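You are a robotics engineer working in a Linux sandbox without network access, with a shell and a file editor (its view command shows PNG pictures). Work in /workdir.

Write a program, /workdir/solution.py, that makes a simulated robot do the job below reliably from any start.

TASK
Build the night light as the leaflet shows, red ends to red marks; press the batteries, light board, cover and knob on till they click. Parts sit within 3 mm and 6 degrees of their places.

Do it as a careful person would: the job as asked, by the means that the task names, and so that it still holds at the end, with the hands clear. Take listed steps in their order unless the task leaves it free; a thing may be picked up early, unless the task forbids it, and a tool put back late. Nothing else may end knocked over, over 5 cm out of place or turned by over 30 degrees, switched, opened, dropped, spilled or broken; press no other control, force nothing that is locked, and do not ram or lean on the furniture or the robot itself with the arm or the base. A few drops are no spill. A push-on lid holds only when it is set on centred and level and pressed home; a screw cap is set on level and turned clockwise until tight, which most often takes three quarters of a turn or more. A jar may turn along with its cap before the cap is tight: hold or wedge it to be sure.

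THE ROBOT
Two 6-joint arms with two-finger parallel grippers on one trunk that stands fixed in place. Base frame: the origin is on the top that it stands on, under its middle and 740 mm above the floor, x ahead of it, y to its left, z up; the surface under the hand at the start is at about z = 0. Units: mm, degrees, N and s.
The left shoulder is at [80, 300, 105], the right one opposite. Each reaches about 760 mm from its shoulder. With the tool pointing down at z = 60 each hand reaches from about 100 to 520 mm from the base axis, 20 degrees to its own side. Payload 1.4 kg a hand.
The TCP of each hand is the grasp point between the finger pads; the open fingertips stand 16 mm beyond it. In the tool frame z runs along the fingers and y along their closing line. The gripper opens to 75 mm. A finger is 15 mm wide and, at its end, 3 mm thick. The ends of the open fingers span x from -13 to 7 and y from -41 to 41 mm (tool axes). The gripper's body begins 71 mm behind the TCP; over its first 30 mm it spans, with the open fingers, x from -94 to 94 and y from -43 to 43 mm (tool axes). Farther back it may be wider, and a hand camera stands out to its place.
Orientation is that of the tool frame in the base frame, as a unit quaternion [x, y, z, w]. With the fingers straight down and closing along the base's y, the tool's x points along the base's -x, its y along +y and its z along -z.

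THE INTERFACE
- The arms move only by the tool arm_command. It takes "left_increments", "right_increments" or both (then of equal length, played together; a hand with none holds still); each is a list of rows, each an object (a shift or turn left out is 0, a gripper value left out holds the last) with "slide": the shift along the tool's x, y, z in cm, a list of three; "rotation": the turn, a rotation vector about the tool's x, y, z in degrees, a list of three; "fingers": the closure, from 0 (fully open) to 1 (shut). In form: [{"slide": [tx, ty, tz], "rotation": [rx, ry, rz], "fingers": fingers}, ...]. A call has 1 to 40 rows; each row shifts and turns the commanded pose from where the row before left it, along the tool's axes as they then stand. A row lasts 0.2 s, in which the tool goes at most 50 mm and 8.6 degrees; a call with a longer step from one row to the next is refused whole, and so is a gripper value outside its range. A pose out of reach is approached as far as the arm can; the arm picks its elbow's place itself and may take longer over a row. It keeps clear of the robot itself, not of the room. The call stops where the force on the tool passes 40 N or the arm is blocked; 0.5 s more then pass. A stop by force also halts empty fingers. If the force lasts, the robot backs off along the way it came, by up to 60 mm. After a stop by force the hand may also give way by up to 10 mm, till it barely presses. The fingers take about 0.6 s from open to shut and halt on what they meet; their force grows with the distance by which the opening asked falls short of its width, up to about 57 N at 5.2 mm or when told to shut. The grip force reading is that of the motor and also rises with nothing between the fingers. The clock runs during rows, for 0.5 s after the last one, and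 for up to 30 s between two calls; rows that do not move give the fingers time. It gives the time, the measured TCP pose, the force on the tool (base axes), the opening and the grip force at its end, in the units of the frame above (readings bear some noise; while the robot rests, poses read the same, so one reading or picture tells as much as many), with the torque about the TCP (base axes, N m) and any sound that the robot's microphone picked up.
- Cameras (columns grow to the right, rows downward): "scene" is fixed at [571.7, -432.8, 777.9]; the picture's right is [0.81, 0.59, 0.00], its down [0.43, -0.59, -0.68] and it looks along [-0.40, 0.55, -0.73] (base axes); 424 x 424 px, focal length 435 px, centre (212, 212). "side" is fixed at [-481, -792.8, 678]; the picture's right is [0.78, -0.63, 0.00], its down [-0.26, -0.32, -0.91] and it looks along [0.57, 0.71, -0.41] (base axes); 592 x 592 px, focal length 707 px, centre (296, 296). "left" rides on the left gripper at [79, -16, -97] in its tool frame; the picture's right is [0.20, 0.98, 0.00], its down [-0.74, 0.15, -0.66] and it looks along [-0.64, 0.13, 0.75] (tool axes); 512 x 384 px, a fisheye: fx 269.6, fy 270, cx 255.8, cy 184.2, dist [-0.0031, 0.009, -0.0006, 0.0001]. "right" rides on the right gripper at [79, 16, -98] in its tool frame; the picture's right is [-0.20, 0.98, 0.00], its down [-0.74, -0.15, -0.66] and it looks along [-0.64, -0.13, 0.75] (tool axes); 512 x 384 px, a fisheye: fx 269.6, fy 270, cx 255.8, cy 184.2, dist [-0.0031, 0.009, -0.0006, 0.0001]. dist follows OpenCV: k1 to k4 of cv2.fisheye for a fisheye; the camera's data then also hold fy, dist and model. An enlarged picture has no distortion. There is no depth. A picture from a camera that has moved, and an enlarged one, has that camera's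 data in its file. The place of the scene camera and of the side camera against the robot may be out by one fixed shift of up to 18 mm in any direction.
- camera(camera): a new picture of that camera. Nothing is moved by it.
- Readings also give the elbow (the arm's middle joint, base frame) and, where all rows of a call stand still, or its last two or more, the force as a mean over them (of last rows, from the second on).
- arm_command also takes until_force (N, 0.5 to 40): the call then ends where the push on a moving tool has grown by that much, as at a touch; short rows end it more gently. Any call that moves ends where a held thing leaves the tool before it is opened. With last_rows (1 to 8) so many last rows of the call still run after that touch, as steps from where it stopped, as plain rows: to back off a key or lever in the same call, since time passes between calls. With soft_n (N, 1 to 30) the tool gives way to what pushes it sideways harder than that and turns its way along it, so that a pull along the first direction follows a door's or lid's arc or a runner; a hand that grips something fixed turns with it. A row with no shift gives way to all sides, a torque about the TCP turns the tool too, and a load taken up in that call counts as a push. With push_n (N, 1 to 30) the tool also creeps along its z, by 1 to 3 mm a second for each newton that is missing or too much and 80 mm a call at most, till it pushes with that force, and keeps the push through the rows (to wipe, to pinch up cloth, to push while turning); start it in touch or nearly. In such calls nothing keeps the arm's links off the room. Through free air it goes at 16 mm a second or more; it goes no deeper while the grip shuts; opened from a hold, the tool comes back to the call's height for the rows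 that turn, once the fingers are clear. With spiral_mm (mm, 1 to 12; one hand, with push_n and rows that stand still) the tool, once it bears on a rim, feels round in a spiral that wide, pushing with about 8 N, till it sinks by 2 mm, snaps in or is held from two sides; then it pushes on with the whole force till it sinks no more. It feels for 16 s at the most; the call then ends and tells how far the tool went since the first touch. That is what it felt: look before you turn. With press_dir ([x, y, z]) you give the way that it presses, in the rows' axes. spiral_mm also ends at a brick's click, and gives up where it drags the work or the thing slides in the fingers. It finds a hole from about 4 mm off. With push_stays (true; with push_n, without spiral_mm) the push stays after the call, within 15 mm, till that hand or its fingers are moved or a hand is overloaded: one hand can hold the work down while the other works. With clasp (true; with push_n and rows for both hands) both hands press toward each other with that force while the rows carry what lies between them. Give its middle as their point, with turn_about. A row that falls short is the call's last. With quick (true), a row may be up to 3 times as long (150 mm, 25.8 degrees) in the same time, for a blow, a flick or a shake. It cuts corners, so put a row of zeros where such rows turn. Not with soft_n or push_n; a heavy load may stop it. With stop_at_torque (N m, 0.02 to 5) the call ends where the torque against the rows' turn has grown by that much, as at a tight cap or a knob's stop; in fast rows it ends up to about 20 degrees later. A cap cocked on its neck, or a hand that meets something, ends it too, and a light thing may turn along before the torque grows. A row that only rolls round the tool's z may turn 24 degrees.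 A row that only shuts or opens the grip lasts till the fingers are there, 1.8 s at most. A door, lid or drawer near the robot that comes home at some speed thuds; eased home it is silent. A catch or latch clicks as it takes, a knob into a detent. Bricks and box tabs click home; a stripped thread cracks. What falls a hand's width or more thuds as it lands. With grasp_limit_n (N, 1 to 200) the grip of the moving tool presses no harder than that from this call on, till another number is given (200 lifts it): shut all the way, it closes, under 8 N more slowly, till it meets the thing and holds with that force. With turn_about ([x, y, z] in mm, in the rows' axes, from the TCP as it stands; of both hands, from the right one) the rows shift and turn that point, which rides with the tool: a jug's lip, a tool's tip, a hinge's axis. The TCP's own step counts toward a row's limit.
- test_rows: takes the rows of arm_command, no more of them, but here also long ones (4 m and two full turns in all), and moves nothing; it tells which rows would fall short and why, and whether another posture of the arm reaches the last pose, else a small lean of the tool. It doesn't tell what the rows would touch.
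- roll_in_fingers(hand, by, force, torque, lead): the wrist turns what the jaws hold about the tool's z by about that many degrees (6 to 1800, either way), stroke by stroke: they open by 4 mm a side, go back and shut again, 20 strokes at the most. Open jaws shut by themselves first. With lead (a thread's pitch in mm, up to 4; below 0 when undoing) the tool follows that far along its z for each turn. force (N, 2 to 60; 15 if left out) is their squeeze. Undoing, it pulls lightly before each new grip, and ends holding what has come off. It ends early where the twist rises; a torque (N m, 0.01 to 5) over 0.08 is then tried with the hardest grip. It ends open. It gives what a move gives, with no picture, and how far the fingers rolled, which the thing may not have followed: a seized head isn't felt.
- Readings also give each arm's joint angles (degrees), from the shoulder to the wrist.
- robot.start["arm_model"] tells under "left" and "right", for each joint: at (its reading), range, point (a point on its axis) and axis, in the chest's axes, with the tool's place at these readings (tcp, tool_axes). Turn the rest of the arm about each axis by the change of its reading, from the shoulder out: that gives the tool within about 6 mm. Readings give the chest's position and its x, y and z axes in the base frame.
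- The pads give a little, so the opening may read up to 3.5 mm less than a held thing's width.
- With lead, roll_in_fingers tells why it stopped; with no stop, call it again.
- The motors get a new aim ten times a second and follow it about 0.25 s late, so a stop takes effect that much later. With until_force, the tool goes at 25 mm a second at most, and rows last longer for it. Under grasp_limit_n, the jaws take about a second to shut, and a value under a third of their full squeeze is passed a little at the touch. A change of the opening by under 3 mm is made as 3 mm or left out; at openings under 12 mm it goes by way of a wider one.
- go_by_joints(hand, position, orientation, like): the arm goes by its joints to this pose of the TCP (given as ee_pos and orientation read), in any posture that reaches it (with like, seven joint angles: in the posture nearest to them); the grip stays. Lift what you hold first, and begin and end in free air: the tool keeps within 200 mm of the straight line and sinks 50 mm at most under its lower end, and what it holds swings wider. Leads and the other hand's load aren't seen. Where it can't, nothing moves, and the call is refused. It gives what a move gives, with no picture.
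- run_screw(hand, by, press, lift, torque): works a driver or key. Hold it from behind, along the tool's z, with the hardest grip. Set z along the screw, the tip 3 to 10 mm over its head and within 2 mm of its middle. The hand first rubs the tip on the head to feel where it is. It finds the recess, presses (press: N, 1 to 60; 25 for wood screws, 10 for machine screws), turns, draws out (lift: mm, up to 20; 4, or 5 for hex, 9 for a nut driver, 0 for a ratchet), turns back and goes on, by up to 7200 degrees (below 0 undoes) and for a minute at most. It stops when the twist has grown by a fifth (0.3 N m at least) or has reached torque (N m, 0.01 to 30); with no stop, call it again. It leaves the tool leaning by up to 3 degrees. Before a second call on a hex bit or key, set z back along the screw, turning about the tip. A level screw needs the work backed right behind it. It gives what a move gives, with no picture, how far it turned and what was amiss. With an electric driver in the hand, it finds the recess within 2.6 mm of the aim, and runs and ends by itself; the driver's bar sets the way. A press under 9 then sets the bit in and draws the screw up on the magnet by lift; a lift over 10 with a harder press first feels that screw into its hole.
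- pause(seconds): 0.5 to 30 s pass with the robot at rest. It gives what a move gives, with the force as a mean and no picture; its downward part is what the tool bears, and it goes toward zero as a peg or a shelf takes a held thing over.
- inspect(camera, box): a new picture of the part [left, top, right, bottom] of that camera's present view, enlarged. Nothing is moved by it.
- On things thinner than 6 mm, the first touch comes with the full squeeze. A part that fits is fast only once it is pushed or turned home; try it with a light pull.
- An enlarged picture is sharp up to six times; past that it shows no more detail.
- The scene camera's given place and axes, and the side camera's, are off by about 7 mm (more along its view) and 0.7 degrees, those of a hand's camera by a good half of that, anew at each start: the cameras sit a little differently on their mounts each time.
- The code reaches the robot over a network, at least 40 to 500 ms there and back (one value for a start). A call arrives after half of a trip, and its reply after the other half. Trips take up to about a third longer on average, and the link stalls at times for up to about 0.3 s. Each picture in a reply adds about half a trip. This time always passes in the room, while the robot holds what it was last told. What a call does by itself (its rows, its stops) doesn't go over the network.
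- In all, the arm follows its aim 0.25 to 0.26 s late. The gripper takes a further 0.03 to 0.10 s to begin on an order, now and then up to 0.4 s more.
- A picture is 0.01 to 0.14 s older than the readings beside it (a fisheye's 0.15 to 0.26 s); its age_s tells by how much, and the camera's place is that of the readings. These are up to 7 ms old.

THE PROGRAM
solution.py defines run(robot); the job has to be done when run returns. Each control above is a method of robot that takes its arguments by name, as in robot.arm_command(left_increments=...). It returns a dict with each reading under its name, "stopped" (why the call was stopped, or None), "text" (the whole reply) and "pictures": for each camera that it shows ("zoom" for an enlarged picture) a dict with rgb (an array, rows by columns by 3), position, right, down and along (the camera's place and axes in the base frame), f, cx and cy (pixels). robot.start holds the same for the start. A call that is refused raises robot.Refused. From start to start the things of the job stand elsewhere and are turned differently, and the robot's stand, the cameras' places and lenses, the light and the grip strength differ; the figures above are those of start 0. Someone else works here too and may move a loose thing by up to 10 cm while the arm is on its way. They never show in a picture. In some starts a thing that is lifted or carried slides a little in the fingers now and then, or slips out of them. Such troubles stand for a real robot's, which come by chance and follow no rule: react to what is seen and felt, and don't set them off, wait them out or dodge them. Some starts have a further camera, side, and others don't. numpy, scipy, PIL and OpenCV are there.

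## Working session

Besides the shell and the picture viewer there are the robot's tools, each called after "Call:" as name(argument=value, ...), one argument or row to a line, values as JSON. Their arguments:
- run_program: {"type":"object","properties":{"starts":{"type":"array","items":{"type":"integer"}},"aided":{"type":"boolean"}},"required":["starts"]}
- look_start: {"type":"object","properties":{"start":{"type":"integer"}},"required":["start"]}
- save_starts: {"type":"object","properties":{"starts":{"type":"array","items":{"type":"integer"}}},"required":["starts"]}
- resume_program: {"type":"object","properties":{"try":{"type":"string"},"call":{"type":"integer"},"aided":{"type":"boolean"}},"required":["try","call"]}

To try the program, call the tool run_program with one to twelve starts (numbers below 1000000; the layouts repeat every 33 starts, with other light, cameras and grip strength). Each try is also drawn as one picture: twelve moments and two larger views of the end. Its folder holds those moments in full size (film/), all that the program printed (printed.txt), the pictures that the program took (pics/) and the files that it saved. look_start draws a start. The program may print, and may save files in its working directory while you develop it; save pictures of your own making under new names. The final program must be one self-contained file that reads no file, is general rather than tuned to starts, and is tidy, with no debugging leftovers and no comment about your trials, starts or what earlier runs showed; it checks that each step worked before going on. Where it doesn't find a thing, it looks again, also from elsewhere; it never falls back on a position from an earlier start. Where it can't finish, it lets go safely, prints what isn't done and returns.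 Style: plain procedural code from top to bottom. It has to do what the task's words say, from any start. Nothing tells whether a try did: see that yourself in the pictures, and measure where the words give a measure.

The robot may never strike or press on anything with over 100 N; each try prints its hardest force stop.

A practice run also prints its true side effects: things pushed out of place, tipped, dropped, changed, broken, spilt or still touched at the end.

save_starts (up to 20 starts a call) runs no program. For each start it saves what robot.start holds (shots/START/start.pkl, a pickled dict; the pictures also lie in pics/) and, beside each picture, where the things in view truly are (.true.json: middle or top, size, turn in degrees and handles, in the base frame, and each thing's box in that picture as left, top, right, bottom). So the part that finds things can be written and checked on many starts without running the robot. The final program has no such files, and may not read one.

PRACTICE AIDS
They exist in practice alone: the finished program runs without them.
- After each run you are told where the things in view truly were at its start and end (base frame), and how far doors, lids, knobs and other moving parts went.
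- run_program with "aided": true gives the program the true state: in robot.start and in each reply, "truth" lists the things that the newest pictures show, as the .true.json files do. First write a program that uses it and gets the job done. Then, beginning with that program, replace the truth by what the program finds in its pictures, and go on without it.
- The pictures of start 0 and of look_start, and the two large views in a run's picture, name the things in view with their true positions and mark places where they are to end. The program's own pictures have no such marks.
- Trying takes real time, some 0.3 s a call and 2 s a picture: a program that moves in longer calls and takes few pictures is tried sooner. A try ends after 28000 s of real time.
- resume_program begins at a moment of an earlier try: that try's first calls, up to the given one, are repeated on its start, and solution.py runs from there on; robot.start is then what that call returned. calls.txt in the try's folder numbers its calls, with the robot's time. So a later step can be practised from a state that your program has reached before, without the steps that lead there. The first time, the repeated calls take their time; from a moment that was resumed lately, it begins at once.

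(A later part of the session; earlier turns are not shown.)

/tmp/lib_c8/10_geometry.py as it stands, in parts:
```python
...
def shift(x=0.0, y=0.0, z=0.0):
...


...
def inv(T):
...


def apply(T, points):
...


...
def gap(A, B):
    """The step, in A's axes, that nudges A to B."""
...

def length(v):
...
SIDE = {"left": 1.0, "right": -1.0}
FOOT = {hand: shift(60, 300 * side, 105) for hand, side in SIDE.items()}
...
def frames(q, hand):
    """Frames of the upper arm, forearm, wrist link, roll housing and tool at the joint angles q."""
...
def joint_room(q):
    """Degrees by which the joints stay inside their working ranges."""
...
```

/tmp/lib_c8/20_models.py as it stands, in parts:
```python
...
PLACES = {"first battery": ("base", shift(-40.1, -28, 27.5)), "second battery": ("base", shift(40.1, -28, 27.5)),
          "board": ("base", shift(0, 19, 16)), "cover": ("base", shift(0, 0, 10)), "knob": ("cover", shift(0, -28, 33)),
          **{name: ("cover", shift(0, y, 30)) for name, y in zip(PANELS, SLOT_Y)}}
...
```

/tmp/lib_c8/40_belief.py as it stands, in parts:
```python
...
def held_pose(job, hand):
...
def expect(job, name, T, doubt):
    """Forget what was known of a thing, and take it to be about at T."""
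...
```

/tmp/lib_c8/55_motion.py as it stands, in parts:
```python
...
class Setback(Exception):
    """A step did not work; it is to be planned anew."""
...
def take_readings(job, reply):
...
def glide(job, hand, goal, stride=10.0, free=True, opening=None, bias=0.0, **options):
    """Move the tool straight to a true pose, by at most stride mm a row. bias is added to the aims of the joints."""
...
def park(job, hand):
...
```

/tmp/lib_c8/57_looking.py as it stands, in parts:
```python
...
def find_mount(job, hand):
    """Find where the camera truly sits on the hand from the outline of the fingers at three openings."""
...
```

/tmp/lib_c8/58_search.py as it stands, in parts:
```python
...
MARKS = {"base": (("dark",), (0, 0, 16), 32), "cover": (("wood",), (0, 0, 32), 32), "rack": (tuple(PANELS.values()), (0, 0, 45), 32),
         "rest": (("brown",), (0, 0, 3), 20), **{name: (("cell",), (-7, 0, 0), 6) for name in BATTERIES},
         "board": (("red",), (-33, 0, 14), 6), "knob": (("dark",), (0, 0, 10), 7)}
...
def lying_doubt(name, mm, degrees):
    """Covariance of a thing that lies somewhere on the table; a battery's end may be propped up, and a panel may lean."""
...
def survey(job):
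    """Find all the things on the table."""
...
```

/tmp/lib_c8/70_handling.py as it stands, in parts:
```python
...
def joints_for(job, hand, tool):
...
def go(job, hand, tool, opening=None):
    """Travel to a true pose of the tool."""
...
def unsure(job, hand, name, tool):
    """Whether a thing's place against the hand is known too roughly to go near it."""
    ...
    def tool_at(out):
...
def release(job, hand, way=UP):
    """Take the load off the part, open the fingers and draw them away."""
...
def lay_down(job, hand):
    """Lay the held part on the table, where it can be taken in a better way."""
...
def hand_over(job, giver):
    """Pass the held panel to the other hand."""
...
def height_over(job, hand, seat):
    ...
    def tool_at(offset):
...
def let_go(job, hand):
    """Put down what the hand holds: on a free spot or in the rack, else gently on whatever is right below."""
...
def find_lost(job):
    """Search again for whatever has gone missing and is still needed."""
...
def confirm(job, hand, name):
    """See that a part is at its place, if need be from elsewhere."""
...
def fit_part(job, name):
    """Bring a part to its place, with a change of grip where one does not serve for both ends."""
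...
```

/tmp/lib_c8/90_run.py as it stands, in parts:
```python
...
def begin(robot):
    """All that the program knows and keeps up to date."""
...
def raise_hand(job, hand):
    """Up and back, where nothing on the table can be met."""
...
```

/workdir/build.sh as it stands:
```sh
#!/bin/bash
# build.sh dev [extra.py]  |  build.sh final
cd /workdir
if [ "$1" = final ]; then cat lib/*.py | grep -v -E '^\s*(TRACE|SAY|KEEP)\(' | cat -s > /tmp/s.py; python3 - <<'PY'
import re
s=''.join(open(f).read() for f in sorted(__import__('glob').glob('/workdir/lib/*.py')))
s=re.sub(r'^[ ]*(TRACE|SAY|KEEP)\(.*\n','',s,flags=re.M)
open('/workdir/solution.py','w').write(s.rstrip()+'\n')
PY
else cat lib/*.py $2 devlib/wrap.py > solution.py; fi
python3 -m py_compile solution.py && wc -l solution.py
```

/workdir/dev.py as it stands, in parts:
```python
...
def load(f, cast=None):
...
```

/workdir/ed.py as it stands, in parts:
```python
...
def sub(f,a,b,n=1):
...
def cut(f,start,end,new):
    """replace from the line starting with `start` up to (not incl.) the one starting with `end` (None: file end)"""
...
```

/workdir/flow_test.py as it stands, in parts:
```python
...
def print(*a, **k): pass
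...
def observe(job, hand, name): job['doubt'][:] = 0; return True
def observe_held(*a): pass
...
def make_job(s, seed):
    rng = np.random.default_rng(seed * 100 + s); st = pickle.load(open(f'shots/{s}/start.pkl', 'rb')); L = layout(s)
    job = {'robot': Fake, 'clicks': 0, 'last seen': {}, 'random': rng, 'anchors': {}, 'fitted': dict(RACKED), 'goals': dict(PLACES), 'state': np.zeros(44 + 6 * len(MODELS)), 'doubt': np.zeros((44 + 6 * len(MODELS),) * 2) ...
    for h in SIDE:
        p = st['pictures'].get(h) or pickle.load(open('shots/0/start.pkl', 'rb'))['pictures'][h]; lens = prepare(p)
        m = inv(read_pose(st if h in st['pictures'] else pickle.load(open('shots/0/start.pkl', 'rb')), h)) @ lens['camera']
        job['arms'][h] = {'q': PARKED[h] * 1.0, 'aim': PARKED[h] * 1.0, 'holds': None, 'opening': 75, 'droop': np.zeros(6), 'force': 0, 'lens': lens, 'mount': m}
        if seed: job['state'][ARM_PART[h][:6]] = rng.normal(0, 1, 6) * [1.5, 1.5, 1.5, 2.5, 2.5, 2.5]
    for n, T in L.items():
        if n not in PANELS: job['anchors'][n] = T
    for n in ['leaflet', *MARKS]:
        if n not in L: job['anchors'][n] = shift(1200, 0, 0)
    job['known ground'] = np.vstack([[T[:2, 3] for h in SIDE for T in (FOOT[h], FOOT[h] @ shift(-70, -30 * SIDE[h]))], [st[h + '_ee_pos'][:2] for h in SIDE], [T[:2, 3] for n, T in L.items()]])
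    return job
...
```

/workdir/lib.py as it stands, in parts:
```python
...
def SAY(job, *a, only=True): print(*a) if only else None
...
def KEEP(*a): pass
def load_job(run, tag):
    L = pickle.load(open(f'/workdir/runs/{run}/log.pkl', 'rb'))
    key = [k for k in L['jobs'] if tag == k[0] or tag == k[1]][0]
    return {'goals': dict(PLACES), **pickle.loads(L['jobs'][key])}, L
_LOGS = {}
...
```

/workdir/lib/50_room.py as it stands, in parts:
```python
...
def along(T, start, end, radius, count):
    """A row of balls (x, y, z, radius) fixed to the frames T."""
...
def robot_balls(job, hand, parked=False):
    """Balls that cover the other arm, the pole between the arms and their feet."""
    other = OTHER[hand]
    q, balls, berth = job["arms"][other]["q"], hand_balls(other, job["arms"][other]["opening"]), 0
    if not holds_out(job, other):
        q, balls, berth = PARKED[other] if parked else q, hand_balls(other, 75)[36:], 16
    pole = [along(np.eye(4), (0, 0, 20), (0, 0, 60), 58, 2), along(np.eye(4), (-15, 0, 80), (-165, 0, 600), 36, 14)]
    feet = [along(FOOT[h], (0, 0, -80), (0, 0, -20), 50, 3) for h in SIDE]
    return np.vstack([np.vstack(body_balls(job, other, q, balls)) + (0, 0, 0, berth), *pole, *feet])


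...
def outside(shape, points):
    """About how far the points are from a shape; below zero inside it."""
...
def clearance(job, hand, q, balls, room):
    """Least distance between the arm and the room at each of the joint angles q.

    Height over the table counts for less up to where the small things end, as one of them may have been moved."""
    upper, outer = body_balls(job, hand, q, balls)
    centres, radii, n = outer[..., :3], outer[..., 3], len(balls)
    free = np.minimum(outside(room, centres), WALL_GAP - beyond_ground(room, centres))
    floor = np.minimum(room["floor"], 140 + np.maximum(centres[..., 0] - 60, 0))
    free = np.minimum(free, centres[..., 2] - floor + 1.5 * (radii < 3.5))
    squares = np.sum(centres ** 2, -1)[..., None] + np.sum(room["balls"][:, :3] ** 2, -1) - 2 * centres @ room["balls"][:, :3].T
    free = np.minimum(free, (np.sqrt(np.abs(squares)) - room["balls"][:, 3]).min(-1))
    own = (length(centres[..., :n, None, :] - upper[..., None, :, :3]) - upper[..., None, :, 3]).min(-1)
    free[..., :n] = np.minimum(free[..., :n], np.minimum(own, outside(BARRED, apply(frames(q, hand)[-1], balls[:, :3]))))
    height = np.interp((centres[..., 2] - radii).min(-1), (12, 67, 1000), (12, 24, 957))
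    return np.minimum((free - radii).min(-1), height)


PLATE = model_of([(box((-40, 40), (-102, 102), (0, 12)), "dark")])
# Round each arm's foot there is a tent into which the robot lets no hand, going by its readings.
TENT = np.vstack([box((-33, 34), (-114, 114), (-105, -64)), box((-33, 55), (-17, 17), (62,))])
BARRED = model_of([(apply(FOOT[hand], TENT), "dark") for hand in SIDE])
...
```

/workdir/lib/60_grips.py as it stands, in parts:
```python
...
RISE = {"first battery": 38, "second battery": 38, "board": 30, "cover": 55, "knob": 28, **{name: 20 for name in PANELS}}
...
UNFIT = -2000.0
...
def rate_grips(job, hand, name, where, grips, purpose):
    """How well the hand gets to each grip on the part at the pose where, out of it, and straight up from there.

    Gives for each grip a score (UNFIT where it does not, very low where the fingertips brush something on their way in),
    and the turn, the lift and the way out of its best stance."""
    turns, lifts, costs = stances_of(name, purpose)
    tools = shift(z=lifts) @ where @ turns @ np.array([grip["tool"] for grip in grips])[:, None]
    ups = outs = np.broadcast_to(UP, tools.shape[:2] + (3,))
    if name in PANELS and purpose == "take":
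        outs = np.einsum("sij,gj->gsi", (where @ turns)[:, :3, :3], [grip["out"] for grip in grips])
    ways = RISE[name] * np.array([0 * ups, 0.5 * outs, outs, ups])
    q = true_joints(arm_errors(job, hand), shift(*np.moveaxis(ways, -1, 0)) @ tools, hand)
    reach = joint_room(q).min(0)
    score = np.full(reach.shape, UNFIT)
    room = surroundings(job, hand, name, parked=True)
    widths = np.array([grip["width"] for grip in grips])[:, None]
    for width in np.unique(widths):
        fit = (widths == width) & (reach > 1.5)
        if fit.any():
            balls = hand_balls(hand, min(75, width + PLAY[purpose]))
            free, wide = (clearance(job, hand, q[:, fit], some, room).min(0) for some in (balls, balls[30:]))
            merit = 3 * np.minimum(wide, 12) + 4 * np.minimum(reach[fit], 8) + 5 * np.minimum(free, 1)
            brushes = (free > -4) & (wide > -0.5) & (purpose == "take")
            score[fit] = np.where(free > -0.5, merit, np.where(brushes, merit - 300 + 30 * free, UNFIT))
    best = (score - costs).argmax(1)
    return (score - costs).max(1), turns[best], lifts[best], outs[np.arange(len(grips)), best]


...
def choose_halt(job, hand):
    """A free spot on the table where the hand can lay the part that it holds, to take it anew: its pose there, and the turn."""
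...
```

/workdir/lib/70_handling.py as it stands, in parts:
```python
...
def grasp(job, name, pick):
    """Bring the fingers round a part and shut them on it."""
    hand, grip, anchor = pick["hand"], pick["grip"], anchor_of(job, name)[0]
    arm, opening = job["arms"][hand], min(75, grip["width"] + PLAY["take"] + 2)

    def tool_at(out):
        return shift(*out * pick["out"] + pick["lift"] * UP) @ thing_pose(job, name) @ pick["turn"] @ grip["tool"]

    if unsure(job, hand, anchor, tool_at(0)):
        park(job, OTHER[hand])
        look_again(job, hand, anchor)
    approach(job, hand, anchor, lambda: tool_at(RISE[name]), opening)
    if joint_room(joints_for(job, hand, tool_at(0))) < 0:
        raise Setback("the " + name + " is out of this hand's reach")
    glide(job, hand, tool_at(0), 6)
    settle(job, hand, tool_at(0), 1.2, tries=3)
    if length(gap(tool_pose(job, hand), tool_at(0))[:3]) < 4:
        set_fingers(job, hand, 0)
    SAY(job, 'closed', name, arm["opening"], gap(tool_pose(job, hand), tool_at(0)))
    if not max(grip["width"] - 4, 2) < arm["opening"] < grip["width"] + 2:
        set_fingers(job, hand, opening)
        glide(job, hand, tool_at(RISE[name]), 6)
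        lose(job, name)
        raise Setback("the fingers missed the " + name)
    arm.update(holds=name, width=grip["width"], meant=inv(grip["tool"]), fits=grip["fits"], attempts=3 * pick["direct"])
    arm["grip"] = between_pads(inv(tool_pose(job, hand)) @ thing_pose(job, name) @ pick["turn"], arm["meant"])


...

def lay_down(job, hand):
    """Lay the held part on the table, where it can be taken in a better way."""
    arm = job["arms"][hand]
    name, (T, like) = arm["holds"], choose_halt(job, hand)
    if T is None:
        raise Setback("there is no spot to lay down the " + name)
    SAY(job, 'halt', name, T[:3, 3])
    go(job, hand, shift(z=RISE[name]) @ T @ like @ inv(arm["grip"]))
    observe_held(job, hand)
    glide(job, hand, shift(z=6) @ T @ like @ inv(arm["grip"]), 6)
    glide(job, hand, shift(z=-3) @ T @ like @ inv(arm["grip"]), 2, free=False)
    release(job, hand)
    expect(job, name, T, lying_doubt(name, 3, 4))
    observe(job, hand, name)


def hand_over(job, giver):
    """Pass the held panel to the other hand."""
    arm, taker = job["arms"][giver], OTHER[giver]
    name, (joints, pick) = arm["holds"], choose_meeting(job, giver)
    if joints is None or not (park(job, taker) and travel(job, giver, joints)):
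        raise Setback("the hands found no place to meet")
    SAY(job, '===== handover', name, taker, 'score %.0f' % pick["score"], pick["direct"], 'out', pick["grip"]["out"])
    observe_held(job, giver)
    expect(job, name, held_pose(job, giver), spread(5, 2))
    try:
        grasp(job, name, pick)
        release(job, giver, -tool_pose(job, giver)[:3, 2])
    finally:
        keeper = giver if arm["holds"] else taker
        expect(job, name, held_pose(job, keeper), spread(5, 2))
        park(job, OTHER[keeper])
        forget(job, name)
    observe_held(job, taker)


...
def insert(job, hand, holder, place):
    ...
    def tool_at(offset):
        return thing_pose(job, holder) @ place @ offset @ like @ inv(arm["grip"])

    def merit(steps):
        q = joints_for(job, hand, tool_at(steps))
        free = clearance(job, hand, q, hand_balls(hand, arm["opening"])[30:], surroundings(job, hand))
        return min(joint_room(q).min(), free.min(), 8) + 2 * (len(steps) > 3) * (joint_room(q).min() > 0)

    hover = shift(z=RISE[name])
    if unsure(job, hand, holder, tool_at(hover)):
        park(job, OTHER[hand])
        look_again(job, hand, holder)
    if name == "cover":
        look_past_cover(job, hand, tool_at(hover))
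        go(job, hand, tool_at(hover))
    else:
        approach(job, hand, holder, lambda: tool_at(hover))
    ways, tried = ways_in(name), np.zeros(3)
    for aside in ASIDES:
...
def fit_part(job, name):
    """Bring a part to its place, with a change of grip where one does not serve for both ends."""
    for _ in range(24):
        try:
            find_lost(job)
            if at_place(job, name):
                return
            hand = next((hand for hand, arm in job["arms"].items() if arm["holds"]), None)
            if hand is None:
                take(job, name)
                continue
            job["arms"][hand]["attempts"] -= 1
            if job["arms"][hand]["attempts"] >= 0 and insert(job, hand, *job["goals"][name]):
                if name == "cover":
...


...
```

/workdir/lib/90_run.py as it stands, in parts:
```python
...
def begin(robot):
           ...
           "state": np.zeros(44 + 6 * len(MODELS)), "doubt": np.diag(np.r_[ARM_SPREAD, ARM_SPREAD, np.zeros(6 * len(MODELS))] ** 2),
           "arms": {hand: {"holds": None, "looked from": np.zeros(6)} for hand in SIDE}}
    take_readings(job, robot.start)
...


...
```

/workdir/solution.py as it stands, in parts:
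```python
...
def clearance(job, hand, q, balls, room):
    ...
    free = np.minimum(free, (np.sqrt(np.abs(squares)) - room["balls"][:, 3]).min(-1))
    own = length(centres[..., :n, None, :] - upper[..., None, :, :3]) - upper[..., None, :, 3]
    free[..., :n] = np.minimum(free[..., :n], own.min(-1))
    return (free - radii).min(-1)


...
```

```bash
cd /workdir; cat > t.py <<'E'
from ed import *
cut('50', '# Round each arm', 'OTHER = ', '')
sub('50', '''    own = (length(centres[..., :n, None, :] - upper[..., None, :, :3]) - upper[..., None, :, 3]).min(-1)
    free[..., :n] = np.minimum(free[..., :n], np.minimum(own, outside(BARRED, apply(frames(q, hand)[-1], balls[:, :3]))))
''', '''    own = length(centres[..., :n, None, :] - upper[..., None, :, :3]) - upper[..., None, :, 3]
    free[..., :n] = np.minimum(free[..., :n], own.min(-1))
''')
sub('50', '''    feet = [along(FOOT[h], (0, 0, -80), (0, 0, -20), 50, 3) for h in SIDE]
''', '''    feet = [along(FOOT[h], (0, 0, -75), (0, 0, 0), 58, 3) for h in SIDE] + [along(FOOT[h], (3, -82, -69), (3, 82, -69), 38, 6) for h in SIDE]
''')
# grips that were tried count for less
sub('60', '''    best = (score - costs).argmax(1)
''', '''    for tried in job["arms"][hand]["tried"]:
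        unlike = length(gap(tried, tools) / np.repeat((40, 25), 3))
        score -= 50 * np.exp(-unlike ** 2)
    best = (score - costs).argmax(1)
''')
sub('60', '''    Gives for each grip a score (UNFIT where it does not, very low where the fingertips brush something on their way in),
    and the turn, the lift and the way out of its best stance."""''', '''    Gives for each grip a score (UNFIT where it does not, very low where the fingertips brush something on their way in,
    lower where it was tried before), and the turn, the lift and the way out of its best stance."""''')
sub('70', '''    if unsure(job, hand, anchor, tool_at(0)):
''', '''    arm["tried"].append(tool_at(0))
    if unsure(job, hand, anchor, tool_at(0)):
''')
sub('70', '''    hover = shift(z=RISE[name])
    if unsure(job, hand, holder''', '''    hover = shift(z=RISE[name])
    arm["tried"].append(tool_at(np.eye(4)))
    if unsure(job, hand, holder''')
sub('70', '''    for _ in range(24):
        try:
            find_lost(job)''', '''    for arm in job["arms"].values():
        arm["tried"] = []
    for _ in range(24):
        try:
            find_lost(job)''')
sub('90', '{"holds": None, "looked from"', '{"holds": None, "tried": [], "looked from"')
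E
python3 t.py; sed -n 1,58p lib/10_geometry.py; cat lib/30_vision.py
```

```text
"""Builds the night light: two batteries, light board, cover, knob and four panels go onto the lamp base.

All lengths are in mm. A pose is a 4 x 4 matrix; most functions also take stacks of poses.
"""
import cv2
import numpy as np
from scipy.spatial import ConvexHull
from scipy.spatial.transform import Rotation

X, Y, Z = range(3)
UP = np.array([0.0, 0.0, 1.0])


# ---------------------------------------------------------------- poses

def shift(x=0.0, y=0.0, z=0.0):
    offset = np.stack(np.broadcast_arrays(x, y, z), -1)
    T = np.tile(np.eye(4), offset.shape[:-1] + (1, 1))
    T[..., :3, 3] = offset
    return T


def turn(axis, degrees):
    angle, i, j = np.radians(degrees), (axis + 1) % 3, (axis + 2) % 3
    T = np.tile(np.eye(4), np.shape(angle) + (1, 1))
    T[..., i, i] = T[..., j, j] = np.cos(angle)
    T[..., j, i], T[..., i, j] = np.sin(angle), -np.sin(angle)
    return T


def pose(axes, position):
    T = shift(*position)
    T[:3, :3] = axes
    return T


def inv(T):
    return np.linalg.inv(T)


def apply(T, points):
    return np.asarray(points, float) @ np.swapaxes(T[..., :3, :3], -1, -2) + (T[..., None, :3, 3] if T.ndim > 2 else T[:3, 3])


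def nudge(step):
    """The pose that shifts by step[:3] and turns by the rotation vector step[3:] (degrees)."""
    step = np.asarray(step, float)
    T = shift(step[..., 0], step[..., 1], step[..., 2])
    T[..., :3, :3] = Rotation.from_rotvec(np.radians(step[..., 3:].reshape(-1, 3))).as_matrix().reshape(T.shape[:-2] + (3, 3))
    return T


def gap(A, B):
    """The step, in A's axes, that nudges A to B."""
    D = inv(A) @ B
    spin = Rotation.from_matrix(D[..., :3, :3].reshape(-1, 3, 3)).as_rotvec().reshape(D.shape[:-2] + (3,))
    return np.concatenate([D[..., :3, 3], np.degrees(spin)], -1)

# ---------------------------------------------------------------- pictures

def log_colour(rgb):
    v = np.log(np.asarray(rgb, np.float32) + 6.0)
    return np.stack([v[..., 0] - v[..., 1], v[..., 2] - v[..., 1], v.mean(-1)], -1)


def table_tone(rgb):
    """Tone of the grey table: the commonest near-neutral colour among the brighter pixels."""
    f = log_colour(cv2.GaussianBlur(rgb, (0, 0), 1.5)[::3, ::3]).reshape(-1, 3)
    f = f[(np.hypot(f[:, 0] - 0.05, f[:, 1] + 0.05) < 0.27) & (f[:, 2] > 4.3)]
    if len(f) < 100:
        return np.array([0.03, -0.03, 5.0], np.float32)
    tone = np.median(f, 0)
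    for _ in range(3):
        near = f[np.hypot(f[:, 0] - tone[0], f[:, 1] - tone[1]) < 0.06]
        tone = np.median(near, 0) if len(near) else tone
    return tone


def prepare(picture, usual=None):
    """A picture with its colours put relative to the table's; usual is the tone that this camera mostly shows."""
    pic = dict(picture)
    rgb = np.ascontiguousarray(picture["rgb"])
    tone = table_tone(rgb)
    if usual is not None and (length(tone[:2] - usual[:2]) > 0.06 or abs(tone[2] - usual[2]) > 0.35):
        tone = usual
    smooth = cv2.GaussianBlur(rgb.astype(np.float32), (0, 0), 0.7)
    pic["tone"] = tone
    pic["feature"] = log_colour(smooth) - tone
    pic["balanced"] = smooth * np.exp(-np.array([tone[0], 0, tone[1]], np.float32) - tone[2])
    pic["size"], pic["open"] = np.array(rgb.shape[1::-1]), np.ones(rgb.shape[:2], np.float32)
    pic["camera"] = pose(np.array([picture["right"], picture["down"], picture["along"]]).T, picture["position"])
    return pic


def project(pic, P):
    """Pixel of points given in the camera's frame."""
    P = np.asarray(P, float)
    if pic.get("model") == "fisheye":
        r = np.hypot(P[..., 0], P[..., 1]) + 1e-9
        a = np.arctan2(r, P[..., 2])
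        k = a * np.polyval(np.r_[pic["dist"][::-1], 1.0], np.minimum(a * a, 2.0)) / r
    else:
        k = 1.0 / np.maximum(P[..., 2], 1e-3)
    return np.stack([pic["cx"] + pic["f"] * k * P[..., 0], pic["cy"] + pic.get("fy", pic["f"]) * k * P[..., 1]], -1) - 0.5


def rays(pic, uv):
    """Unit directions of pixels in the camera's frame."""
    m = (np.asarray(uv, float) + 0.5 - [pic["cx"], pic["cy"]]) / [pic["f"], pic.get("fy", pic["f"])]
    if pic.get("model") == "fisheye":
        r = np.hypot(m[..., 0], m[..., 1]) + 1e-9
        a = r
        for _ in range(3):
            a = r / np.polyval(np.r_[pic["dist"][::-1], 1.0], a * a)
        return np.concatenate([m * (np.sin(a) / r)[..., None], np.cos(a)[..., None]], -1)
    d = np.concatenate([m, np.ones(m.shape[:-1] + (1,))], -1)
    return d / length(d)[..., None]


def inside(pic, uv, border=0.0):
    return np.all((uv >= border) & (uv <= pic["size"] - 1 - border), -1)


def sample(image, uv):
    uv = uv.astype(np.float32)
    return cv2.remap(image, uv[..., 0], uv[..., 1], cv2.INTER_LINEAR, borderMode=cv2.BORDER_REPLICATE)


def likeness(feature, colour):
    """From 0 to 1: how much these pixels look like the colour with this number."""
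    a, b, light = feature[..., 0], feature[..., 1], feature[..., 2]
    ra, rb, _, width = TONES[colour]
    strength, name = np.hypot(a, b), NAMES[colour]
    if width:
        off = np.degrees(np.arctan2(a * rb - b * ra, a * ra + b * rb))
        like = ramp(strength / np.hypot(ra, rb), 0.2, 0.6) * np.exp(-0.5 * (off / width) ** 2)
        return like * ramp(strength, 1.05, 0.8) if name in ("wood", "brown") else like
    grey = ramp(strength, 0.3, 0.15)
    if name == "dark":
        return grey * ramp(light, -0.3, -0.9)
    if name == "shade":
        return ramp(light, -0.3, -0.9)
    if name in ("white", "paper"):
        return grey * ramp(light, -0.5, 0.15)
    return grey * ramp(light, -1.1, -0.6)


def colour_map(pic, colour, blur):
    key = ("map", colour, blur)
    if key not in pic:
        pic[key] = cv2.GaussianBlur(likeness(pic["feature"], colour).astype(np.float32), (0, 0), blur)
    return pic[key]


# ---------------------------------------------------------------- fitting a shape to a picture

def cast_rays(model, T, directions):
    """Distance to the model at pose T (camera frame) along each ray, and the solid that is met (-1: none)."""
    back = inv(T)
    planes = model["planes"]
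    toward = (directions @ back[:3, :3].T).astype(np.float32) @ planes[:, :3].T
    toward[toward == 0] = 1e-9
    t = -(planes[:, :3] @ back[:3, 3].astype(np.float32) + planes[:, 3]) / toward
    enter = np.maximum.reduceat(np.where(toward < 0, t, -np.inf), model["first"], axis=1)
    leave = np.minimum.reduceat(np.where(toward > 0, t, np.inf), model["first"], axis=1)
    enter[(enter > leave) | (enter < 0)] = np.inf
    distance = enter.min(1)
    return distance, np.where(np.isfinite(distance), enter.argmin(1), -1)


def colours_along(scene, directions):
    """Distance, model number and colour that each ray meets first in a list of (model, pose)."""
    distance = np.full(len(directions), np.inf)
    which, colour = np.full(len(directions), -1), np.zeros(len(directions), int)
    for n, (model, T) in enumerate(scene):
        d, solid = cast_rays(model, T, directions)
        nearer = d < distance
        distance[nearer], which[nearer], colour[nearer] = d[nearer], n, model["colour"][solid[nearer]]
    return distance, which, colour


def outline_samples(pic, model, T, others, spacing=7.0):
    """Points on the visible edges where the model's colour changes, with both colours and the edge's normal."""
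    eye = inv(T)[:3, 3]
    A, B = model["points"][model["ends"]].transpose(1, 0, 2)
    facing = np.einsum("ijk,ik->ij", model["normals"], eye - A) > 0
    ahead = (apply(T, A)[:, 2] > 20) & (apply(T, B)[:, 2] > 20)
    edge = np.flatnonzero((facing[:, 0] != facing[:, 1]) & ahead)
    pixels = length(project(pic, apply(T, A[edge])) - project(pic, apply(T, B[edge])))
    count = np.where(pixels > 2.5, np.clip(np.round(pixels / spacing), 1, 120), 0).astype(int)
    edge = np.repeat(edge, count)
    t = (np.arange(len(edge)) - np.repeat(np.cumsum(count) - count, count) + 0.5) / np.repeat(count, count)
    P = A[edge] + t[:, None] * (B - A)[edge]
    uv = project(pic, apply(T, P))
    keep = inside(pic, uv, 4)
    edge, t, P, uv = edge[keep], t[keep], P[keep], uv[keep]
    way = project(pic, apply(T, P + 1e-3 * (B - A)[edge])) - uv
    normal = way[:, ::-1] * [1, -1] / (length(way)[:, None] + 1e-12)
    outward = model["normals"][edge].sum(1)
    normal *= np.sign(np.sum((project(pic, apply(T, P + 0.01 * outward)) - uv) * normal, 1))[:, None]
    probes = rays(pic, uv[None] + np.array([-2.2, -0.3, 0.3, 2.2])[:, None, None] * normal).reshape(-1, 3)
    distance, which, colour = (v.reshape(4, -1) for v in colours_along([(model, T)] + list(others), probes))
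    own, depth = model["colour"][model["owner"][edge]], length(apply(T, P))
    keep = (which[1] == 0) & (colour[0] == own) & (colour[1] == own) & (colour[2] != own) & (colour[2] == colour[3])
    keep &= (distance[1] > depth - 4.0) & (distance[2] > depth - 1.5) & (distance[3] > depth - 4.0)
    for side in (-7.0, 7.0):
        keep &= colours_along(others, rays(pic, uv + side * normal))[0] > depth - 2.0
    return {"edge": edge[keep], "t": t[keep], "P": P[keep], "normal": normal[keep], "own": own[keep], "beyond": colour[2][keep]}


def find_edges(pic, samples, uv, reach):
    """Offset along each sample's normal to the best edge between its two colours, and how sure that is."""
    steps = np.arange(-reach - 3, reach + 4.0)
    line = uv[:, None] + steps[None, :, None] * samples["normal"][:, None]
    across = samples["normal"][:, None, ::-1] * [1.2, -1.2]
    rgb, feature = (sum(sample(pic[k], line + s * across) for s in (-1, 0, 1)) / 3 for k in ("balanced", "feature"))
    signal, score = np.zeros(line.shape[:2]), np.zeros((len(uv), len(steps) - 4))
    for own, beyond in set(zip(samples["own"], samples["beyond"])):
        m = (samples["own"] == own) & (samples["beyond"] == beyond)
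        tinted = [(c, sign) for c, sign in ((own, 1), (beyond, -1)) if TONES[c, 3]]
        brighter = np.sign(TONES[own, 2] - TONES[beyond, 2])
        if not tinted or "shade" in (NAMES[own], NAMES[beyond]) or (NAMES[own], NAMES[beyond]) == ("dark", "wood"):
            signal[m] = brighter * rgb[m].mean(-1)
            light = brighter * feature[m][..., 2]
            score[m] = ramp(light[:, :-4] - light[:, 4:], 0.05, 0.4)
            if NAMES[own] == "dark" and not tinted:
                score[m] *= ramp(np.hypot(feature[m][:, :-4, 0], feature[m][:, :-4, 1]), 0.45, 0.25)
            continue
        hue = CHROMA[own] - CHROMA[beyond]
        signal[m] = rgb[m] @ (hue / length(hue))
        for c, sign in tinted:
            like = sign * likeness(feature[m], c)
            score[m] += ramp(like[:, :-4] - like[:, 4:], 0.05, 0.5) / len(tinted)
        if NAMES[own] in PANELS.values():
            vivid = np.maximum(rgb[m] @ CHROMA[own], 1e-3)
            paler = ramp(vivid[:, 4:] / vivid[:, :-4], 0.8, 0.5) * likeness(feature[m][:, :-4], own)
            score[m] = np.maximum(score[m], 0.6 * paler)
    slope = signal[:, 1:-3] - signal[:, 3:-1]
    left, mid, right = slope[:, :-2], slope[:, 1:-1], slope[:, 2:]
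    peak = (mid >= left) & (mid > right) & (mid > 0.01)
    offset = steps[3:-3] + np.where(peak, 0.5 * (left - right) / np.minimum(left - 2 * mid + right, -1e-9), 0)
    sure = peak * score[:, 1:-1] * np.sqrt(np.maximum(mid, 0) / (mid.max(1, keepdims=True).clip(1e-6)))
    sure *= inside(pic, line[:, 3:-3], 2)
    best = (sure * np.exp(-0.5 * (offset / (0.7 * reach)) ** 2)).argmax(1)
    rows = np.arange(len(uv))
    return offset[rows, best], sure[rows, best]


def edge_slopes(pic, T, P, normal):
    """Pixels of the points, and how they move along their normals with each part of a nudge."""
    C = apply(T, P)
    uv = project(pic, C)
    g = np.stack([np.sum((project(pic, C + 0.01 * axis) - uv) * normal, 1) / 0.01 for axis in T[:3, :3].T], 1)
    return uv, np.hstack([g, np.radians(np.cross(P, g))])


def fit_pose(pic, model, T, doubt, others=(), prior=None, reaches=(12, 12, 8, 5, 4, 3)):
    """Refine the model's pose T in the camera's frame by its edges. doubt is the covariance of the prior pose.

    Gives the pose, its covariance, the share of its edge points that were found, and their number; also the step
    from there to the pose that the edges alone tell, with its covariance (noise)."""
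    prior = T if prior is None else prior
    known, close = inv(doubt), max(1.5, 0.3 * pic["f"] / length(T[:3, 3]))
    for n, reach in enumerate(reaches):
        if n % 2 == 0:
            samples = outline_samples(pic, model, T, others)
        if len(samples["P"]) < 8:
            return {"pose": prior, "doubt": doubt, "share": 0.0, "count": 0}
        uv, J = edge_slopes(pic, T, samples["P"], samples["normal"])
        offset, sure = find_edges(pic, samples, uv, reach)
        step, pull = np.zeros(6), gap(T, prior)
        for scale in (reach, 0.6 * reach, max(0.4 * reach, close), max(0.4 * reach, close)):
            weight = sure * np.maximum(1 - ((offset - J @ step) / (1.5 * scale)) ** 2, 0) ** 2
            weight *= min(1.0, 80.0 / (weight.sum() + 1e-9))
            total = known + J.T @ (weight[:, None] * J)
            step = np.linalg.solve(total, known @ pull + J.T @ (weight * offset))
        T = T @ nudge(step)
        found = (sure > 0.2) & (np.abs(offset - J @ step) < close)
    noise = inv(total - known + 1e-5 * np.eye(6))
    return {"pose": T, "doubt": inv(total), "share": float(found.mean()), "count": int(found.sum()),
            "step": noise @ J.T @ (weight * (offset - J @ step)), "noise": noise}


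def match_colours(pic, model, T, others, reach):
    """Slide the model's coloured patches over the picture by up to reach pixels: best score and moved pose."""
    uv = project(pic, apply(T, model["points"]))
    low, high = uv.min(0), uv.max(0)
    rim = 0.15 * max(high - low)
    low, high = np.maximum(low - rim, -reach), np.minimum(high + rim, pic["size"] + reach)
    if (high - low).min() < 4:
        return 0.0, T
    cell = max(1.0, np.sqrt(np.prod(high - low) / 1500))
    grid = np.stack(np.meshgrid(np.arange(low[0], high[0], cell), np.arange(low[1], high[1], cell)), -1)
    _, solid = cast_rays(model, T, rays(pic, grid).reshape(-1, 3))
    label = np.where(solid >= 0, model["colour"][solid], -1).reshape(grid.shape[:2])
    n = int(np.ceil(reach / cell))
    wide = np.stack(np.meshgrid(*(low[k] + cell * np.arange(-n, label.shape[1 - k] + n) for k in (0, 1))), -1)
    behind = colours_along(others, rays(pic, wide).reshape(-1, 3))[0] > length(apply(T, model["points"])).min()
    seen = (inside(pic, wide) & behind.reshape(wide.shape[:2])).astype(np.float32)
    score, shares = np.zeros((2 * n + 1, 2 * n + 1)), 0.0
    for colour in np.unique(label[label >= 0]):
        area = (label == colour).astype(np.float32)
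        ring = cv2.dilate(area, np.ones((7, 7))) - area
        like = sample(colour_map(pic, colour, round(0.5 * cell + 0.5)), wide) * seen
        means = [cv2.matchTemplate(like, m, cv2.TM_CCORR) / (cv2.matchTemplate(seen, m, cv2.TM_CCORR) + 0.25 * m.sum() + 1)
                 for m in (area, ring)]
        share = min(area.sum(), 25.0) * (1.0 if TONES[colour, 3] or NAMES[colour] == "dark" else 0.3)
        score += 1.25 * share * (means[0] - means[1])
        shares += share
    if not shares:
        return 0.0, T
    v, u = np.unravel_index(score.argmax(), score.shape)
    middle = (low + high) / 2
    a, b = rays(pic, middle), rays(pic, middle + cell * np.array([u - n, v - n]))
    return float(score.max() / shares), nudge(np.r_[0, 0, 0, np.degrees(np.cross(a, b))]) @ T
```

```bash
cd /workdir; cat > t.py <<'E'
from lib import *
import re
for run, n in (('015_start48', 51), ('015_start48', 176), ('016_start36', 179), ('016_start42', 295), ('016_start43', 97), ('018_start51', 71)):
    L = pickle.load(open(f'runs/{run}/log.pkl','rb'))['log']
    hand = 'left' if 'left_increments' in L[n][1] else 'right'
    print(run, n)
    for k in range(n - 4, n + 1):
        name, kw, r, _ = L[k]
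        if name == 'arm_command': print('  ', k, len(kw.get(hand + '_increments', [])), 'rows t=%.1f' % r['time_s'], np.round(r[hand + '_ee_pos']), r[hand + '_opening'], r['stopped'], r.get('heard'))
E
python3 t.py; cat devlib/exp5.py
```

```text
015_start48 51
   47 3 rows t=81.8 [530. 323.  17.] 28.6 None None
   48 3 rows t=83.2 [530. 323.  17.] 28.6 None None
   49 3 rows t=84.5 [530. 323.  16.] 28.6 None None
   50 3 rows t=86.1 [531. 323.  16.] 12.9 None None
   51 9 rows t=88.3 [531. 324.  40.] 0.0 stopped in row 6 (left hand): the held thing left the tool; the commanded pose is now the measured one None
015_start48 176
   172 3 rows t=303.2 [410. 435.  48.] 62.9 None None
   173 3 rows t=304.8 [410. 435.  48.] 49.0 None None
   174 12 rows t=307.9 [412. 436.  98.] 49.0 None None
   176 37 rows t=311.0 [416. 351. 113.] 0.0 stopped in row 10 (left hand): the held thing left the tool; the commanded pose is now the measured one None
016_start36 179
   175 15 rows t=379.6 [376. 432. 107.] 63.0 None None
   177 12 rows t=383.4 [373. 433.  51.] 63.0 None None
   178 3 rows t=385.0 [373. 433.  51.] 49.2 None None
   179 12 rows t=388.0 [376. 433.  98.] 0.0 stopped in row 10 (left hand): the held thing left the tool; the commanded pose is now the measured one None
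016_start42 295
   292 6 rows t=595.4 [ 327. -410.   76.] 18.2 None None
   293 3 rows t=596.8 [ 328. -410.   76.] 18.2 None None
   294 3 rows t=598.5 [ 328. -410.   76.] 3.1 None None
   295 6 rows t=600.5 [ 329. -411.   95.] 0.0 stopped in row 6 (right hand): the held thing left the tool; the commanded pose is now the measured one None
016_start43 97
   93 3 rows t=202.1 [ 82. 625.  22.] 28.7 None None
   94 3 rows t=203.6 [ 82. 625.  22.] 12.7 None None
   95 9 rows t=206.0 [ 83. 623.  56.] 12.7 None None
   97 40 rows t=208.7 [162. 606.  60.] 0.0 stopped in row 9 (left hand): the held thing left the tool; the commanded pose is now the measured one None
018_start51 71
   68 8 rows t=145.0 [487. 482.  21.] 28.6 None None
   69 3 rows t=146.6 [486. 482.  17.] 28.6 None None
   70 3 rows t=148.4 [487. 482.  17.] 12.7 None None
   71 9 rows t=151.4 [488. 482.  51.] 0.0 stopped in row 9 (left hand): the held thing left the tool; the commanded pose is now the measured one None


# ---------------------------------------------------------------- drop harness (practice only): panels only, each let fall once
DROP = {'armed': None, 'from': None, 'after': 0}
plain_send = send
def send(job, hand, joints, opening=None, **options):
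    arm = job['arms'][hand]
    if arm['holds'] and arm['holds'] == DROP['armed']:
        joints = np.array(joints)
        P = frames(np.vstack([arm['aim'], joints]), hand)[-1][:, :3, 3]
        gone = np.cumsum(length(np.diff(P, axis=0)))
        if gone[-1] > DROP['after']:
            k = int(np.argmax(gone > DROP['after'])); name = arm['holds']; DROP['armed'] = None
            if k: plain_send(job, hand, joints[:k])
            arm['holds'] = None
            rest = joints[k:k + 3]
            plain_send(job, hand, rest, 14)
            job['last seen'][name] = held_pose(job, hand)[:3, 3]
            SAY(job, 'DROPPED', name, held_pose(job, hand)[:3, 3])
            raise Setback('test drop')
        DROP['after'] -= gone[-1]
    return plain_send(job, hand, joints, opening, **options)
def run(robot):
    job = begin(robot)
    rnd = np.random.default_rng(int(abs(robot.start['left_ee_pos'][0] * 1000 + robot.start['right_ee_pos'][2] * 77)))
    for hand in SIDE:
        raise_hand(job, hand); find_mount(job, hand)
    survey(job)
    KEEP(job, 'surveyed')
    for name in PANELS:
        DROP.update(armed=name, after=rnd.uniform(15, 150))
        try:
            fit_part(job, name); print('fitted', name)
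        except Trouble as trouble:
            print('Stopped:', trouble); SAY(job, 'TROUBLE', trouble); KEEP(job, 'trouble')
            for hand, arm in job['arms'].items():
                if arm['holds']: let_go(job, hand)
            break
    for hand in SIDE: park(job, hand)
```

```bash
cd /workdir; cat > t.py <<'E'
from ed import *
cut('70', 'def lay_down(', 'def hand_over(', '''def lay_down(job, hand):
    """Lay the held part on the table, where it can be taken in a better way. It goes down by steps, to feel what may be there."""
    arm = job["arms"][hand]
    name, (T, like) = arm["holds"], choose_halt(job, hand)
    if T is None:
        raise Setback("there is no spot to lay down the " + name)
    SAY(job, 'halt', name, T[:3, 3])

    def tool_at(height):
        return shift(z=height) @ T @ like @ inv(arm["grip"])

    heights = np.arange(55, 0, -10)
    heights = heights[(heights < RISE[name]) | (joint_room(joints_for(job, hand, tool_at(heights))) > 1)]
    go(job, hand, tool_at(heights[0]))
    observe_held(job, hand)
    for height in heights:
        glide(job, hand, tool_at(height), 5, free=height == heights[0])
        if height_over(job, hand, T) > height + 5:
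            glide(job, hand, tool_at(heights[0]), 5, free=False)
            for other in job["anchors"].keys() & MARKS.keys():
                confirm(job, hand, other)
            raise Setback("something lies where the " + name + " was to go")
    glide(job, hand, tool_at(-3), 2, free=False)
    release(job, hand)
    expect(job, name, T, lying_doubt(name, 3, 4))
    observe(job, hand, name)


''')
sub('./flow_test.py', "'holds': None,", "'holds': None, 'tried': [],")
sub('./lib.py', "    return {'goals': dict(PLACES), **pickle.loads(L['jobs'][key])}, L", "    job = {'goals': dict(PLACES), **pickle.loads(L['jobs'][key])}\n    for arm in job['arms'].values(): arm.setdefault('tried', [])\n    return job, L")
E
python3 t.py; time python3 flow_test.py all 1 2>&1 | cut -c1-170 | sort -n
```

```text
 0 fir:l128 sec:l130 boa:l-62~ boa:l132 cov:l144 kno:l146 wav:l140 (cover0) hil:r136 (cover1) mou:l123 (cover0) sun:l125 (cover0) 17s
 1 fir:l132 sec:l124 boa:l132 cov:l146 kno:l146 wav:l140 (cover0) hil:l136 (cover0) mou:l134 (cover0) sun:r120 (cover0) 11s
 2 fir:l109 sec:l128 boa:l124 cov:l146 kno:l138 wav:l140 (cover1) hil:l133 (cover1) mou:r119 (cover0) sun:r120 (cover0) 10s
 3 fir:l-18~ fir:r120 sec:l-5~ sec:l144 boa:l112 cov:l3~ cov:l144 kno:l146 wav:l140 (cover1) hil:l130 (cover1) mou:l121 (cover0) sun:l99 (cover0) 19s
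 4 fir:l131 sec:l100 boa:l3~ boa:l132 cov:l146 kno:l146 wav:r140 (cover1) hil:l125 (cover0) mou:l123 (cover0) sun:l125 (cover0) 19s
 5 fir:l139 sec:l146 boa:l130 cov:l137 kno:l146 wav:l140 (cover0) hil:l127 (cover1) mou:l86 (cover1) sun:l86 (cover1) 12s
 6 fir:l87 sec:r142 boa:r128 cov:l146 kno:l146 wav:l127 (cover0) hil:r127 (cover0) mou:r120 (cover0) sun:r125 (cover0) 13s
 7 fir:l146 sec:l146 boa:l132 cov:l146 kno:l146 wav:l140 (cover0) hil:l130 (cover0) mou:l123 (cover0) sun:l130 (cover0) 12s
 8 fir:l81 sec:r146 boa:r132 cov:r146 kno:r138 wav:r140 (cover1) hil:r133 (cover1) mou:r123 (cover0) sun:r141 (cover1) 11s
 9 fir:l3~ fir:r143 sec:r134 boa:l1~ boa:r130 cov:r146 kno:l134 wav:r140 (cover0) hil:r136 (cover0) mou:r131 (cover0) sun:r126 (cover0) 16s
10 fir:l134 sec:l146 boa:l3~ boa:l132 cov:l125 kno:l146 wav:l140 (cover0) hil:l136 (cover1) mou:l123 (cover0) sun:l141 (cover1) 14s
11 fir:l146 sec:l128 boa:l133 cov:l146 kno:l146 wav:r140 (cover0) hil:r133 (cover0) mou:r123 (cover0) sun:r133 (cover0) 12s
12 fir:l134 sec:r79 boa:r132 cov:r146 kno:r146 wav:r140 (cover0) hil:r136 (cover0) mou:r134 (cover0) sun:r135 (cover0) 13s
13 fir:l130 sec:r146 boa:l-2~ boa:l127 cov:r144 kno:r138 wav:r140 (cover0) hil:r136 (cover0) mou:r132 (cover1) sun:r141 (cover1) 15s
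14 fir:r143 sec:r141 boa:r132 cov:r144 kno:l138 wav:r140 (cover0) hil:r136 (cover0) mou:r120 (cover0) sun:r116 (cover0) 13s
15 fir:l-76~ fir:l144 sec:l134 boa:l-61~ boa:l132 cov:l144 kno:l146 wav:l140 (cover0) hil:l130 (cover0) mou:l123 (cover0) sun:l134 (cover0) 15s
16 fir:l133 sec:l-7~ sec:r144 boa:r126 cov:l146 kno:l146 wav:r140 (cover1) hil:l119 (cover0) mou:l109 (cover0) sun:l94 (cover0) 15s
17 fir:l3~ fir:l134 sec:l3~ sec:r144 boa:r132 cov:r146 kno:l125 wav:r140 (cover0) hil:r136 (cover0) mou:r126 (cover0) sun:r112 (cover0) 17s
18 fir:l137 sec:l130 boa:l-9~ boa:l130 cov:l138 kno:l142 wav:l138 (cover0) hil:l127 (cover0) mou:l97 (cover0) sun:l57 (cover0) 12s
19 fir:l114 sec:l133 boa:l128 cov:l144 kno:l146 wav:r140 (cover0) hil:r134 (cover0) mou:r126 (cover0) sun:l108 (cover0) 12s
20 fir:r126 sec:l120 boa:l100 cov:r146 kno:r144 wav:r140 (cover0) hil:r136 (cover0) mou:r128 (cover0) sun:r115 (cover0) 12s
21 fir:r143 sec:l141 boa:r132 cov:r144 kno:l146 wav:r140 (cover0) hil:r136 (cover0) mou:r123 (cover1) sun:r101 (cover0) 11s
22 fir:r146 sec:r92 boa:r84 cov:r146 kno:l103 wav:r140 (cover0) hil:r136 (cover0) mou:r124 (cover0) sun:r141 (cover0) 14s
23 fir:l136 sec:r135 boa:l116 cov:r146 kno:r146 wav:r140 (cover0) hil:r136 (cover1) mou:r124 (cover1) sun:r129 (cover1) 13s
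24 fir:l118 sec:l146 boa:l90 cov:l146 kno:l146 wav:l140 (cover0) hil:l130 (cover1) mou:r103 (cover1) sun:r106 (cover1) 9s
25 fir:l105 sec:l146 boa:l132 cov:l141 kno:l146 wav:r140 (cover0) hil:r130 (cover0) mou:r123 (cover0) sun:r134 (cover0) 12s
26 fir:l146 sec:l141 boa:l132 cov:l146 kno:l146 wav:r140 (cover1) hil:r130 (cover0) mou:r122 (cover0) sun:r138 (cover1) 13s
27 fir:r107 sec:l134 boa:r-2~ boa:r132 cov:l102 kno:r141 wav:r140 (cover0) hil:r135 (cover0) mou:r129 (cover0) sun:r115 (cover0) 15s
28 fir:l3~ fir:l146 sec:l115 boa:l132 cov:l146 kno:l146 wav:l140 (cover0) hil:l130 (cover0) mou:l123 (cover0) sun:l138 (cover0) 17s
29 fir:l134 sec:r146 boa:r130 cov:r146 kno:r146 wav:r140 (cover0) hil:r133 (cover0) mou:r102 (cover1) sun:l76 (cover0) 13s
30 fir:l130 sec:r116 boa:l125 cov:r120 kno:l146 wav:r140 (cover0) hil:r136 (cover0) mou:r112 (cover0) sun:r94 (cover0) 12s
31 fir:l118 sec:l62 boa:l128 cov:l146 kno:l146 wav:l140 (cover0) hil:l135 (cover0) mou:l123 (cover0) sun:l134 (cover0) 11s
32 fir:l84 sec:l132 boa:l130 cov:l144 kno:l146 wav:r140 (cover0) hil:r133 (cover0) mou:l123 (cover0) sun:r134 (cover0) 12s
real	3m47.044s
user	6m36.014s
sys	0m41.685s
```

```bash
cd /workdir; cat > devlib/exp9.py <<'E'


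# ---------------------------------------------------------------- drop harness (practice only): small parts, each let fall once
DROP = {'armed': None, 'after': 0}
plain_send = send
def send(job, hand, joints, opening=None, **options):
    arm = job['arms'][hand]
    if arm['holds'] and arm['holds'] == DROP['armed']:
        joints = np.array(joints)
        P = frames(np.vstack([arm['aim'], joints]), hand)[-1][:, :3, 3]
        gone = np.cumsum(length(np.diff(P, axis=0)))
        low = held_pose(job, hand)[2, 3] + P[1:, 2] - P[0, 2]
        due = (gone > DROP['after']) | ((np.diff(P[:, 2]) < -2) & (len(joints) < 14) & (DROP['after'] < DROP['total'] - 100))
        if due.any():
            k = int(np.argmax(due)); name = arm['holds']; DROP['armed'] = None
            poses = frames(np.vstack([arm['aim'], joints[:k + 3]]), hand)[-1]
            rows = [{"slide": (s[:3] / 10).tolist(), "rotation": s[3:].tolist()} for s in gap(poses[:-1], poses[1:]).round(6)]
            rows[max(k - 1, 0)]['fingers'] = float(np.clip(1 - (arm['width'] + 12) / 75, 0, 1))
            for a in range(0, len(rows), 40): reply = job['robot'].arm_command(**{hand + '_increments': rows[a:a + 40]})
            take_readings(job, reply); arm['aim'] = arm['q'] if reply['stopped'] else joints[:k + 3][-1]
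            arm['holds'] = None
            job['last seen'][name] = held_pose(job, hand)[:3, 3]
            SAY(job, 'DROPPED', name, held_pose(job, hand)[:3, 3], 'after %.0f' % (DROP['total'] - DROP['after'] + gone[k]), reply['stopped'])
            KEEP(job, 'dropped ' + name)
            raise Setback('test drop')
        DROP['after'] -= gone[-1]
    return plain_send(job, hand, joints, opening, **options)
def run(robot):
    job = begin(robot)
    rnd = np.random.default_rng(int(abs(robot.start['left_ee_pos'][0] * 1000 + robot.start['right_ee_pos'][2] * 77)))
    for hand in SIDE:
        raise_hand(job, hand); find_mount(job, hand)
    survey(job)
    KEEP(job, 'surveyed')
    for name in list(PLACES)[:5]:
        after = rnd.uniform(15, 120) if rnd.random() < 0.5 else rnd.uniform(120, 450)
        DROP.update(armed=name, after=after, total=after)
        try:
            fit_part(job, name); print('fitted', name, end='; ')
        except Trouble as trouble:
            print('Stopped:', trouble); SAY(job, 'TROUBLE', trouble); KEEP(job, 'trouble')
            for hand, arm in job['arms'].items():
                if arm['holds']: let_go(job, hand)
            break
    for hand in SIDE: park(job, hand)
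E
./build.sh dev devlib/exp9.py; cat truth.py
```

```text
2213 solution.py
import pickle,sys,numpy as np
d=pickle.load(open('runs/%s/log.pkl'%sys.argv[1],'rb'))
last=None
for i,(n,kw,r,t) in enumerate(d['log']):
    tr=r.get('truth')
    if not tr: continue
    things = tr['things'] if isinstance(tr,dict) else tr
    for th in things:
        if sys.argv[2] in th['name']:
            s=(tuple(np.round(th['centre'],1)),th.get('yaw'),th.get('foot_top_z'),th.get('tilt'))
            if s!=last: print(i,n,s)
            last=s
```

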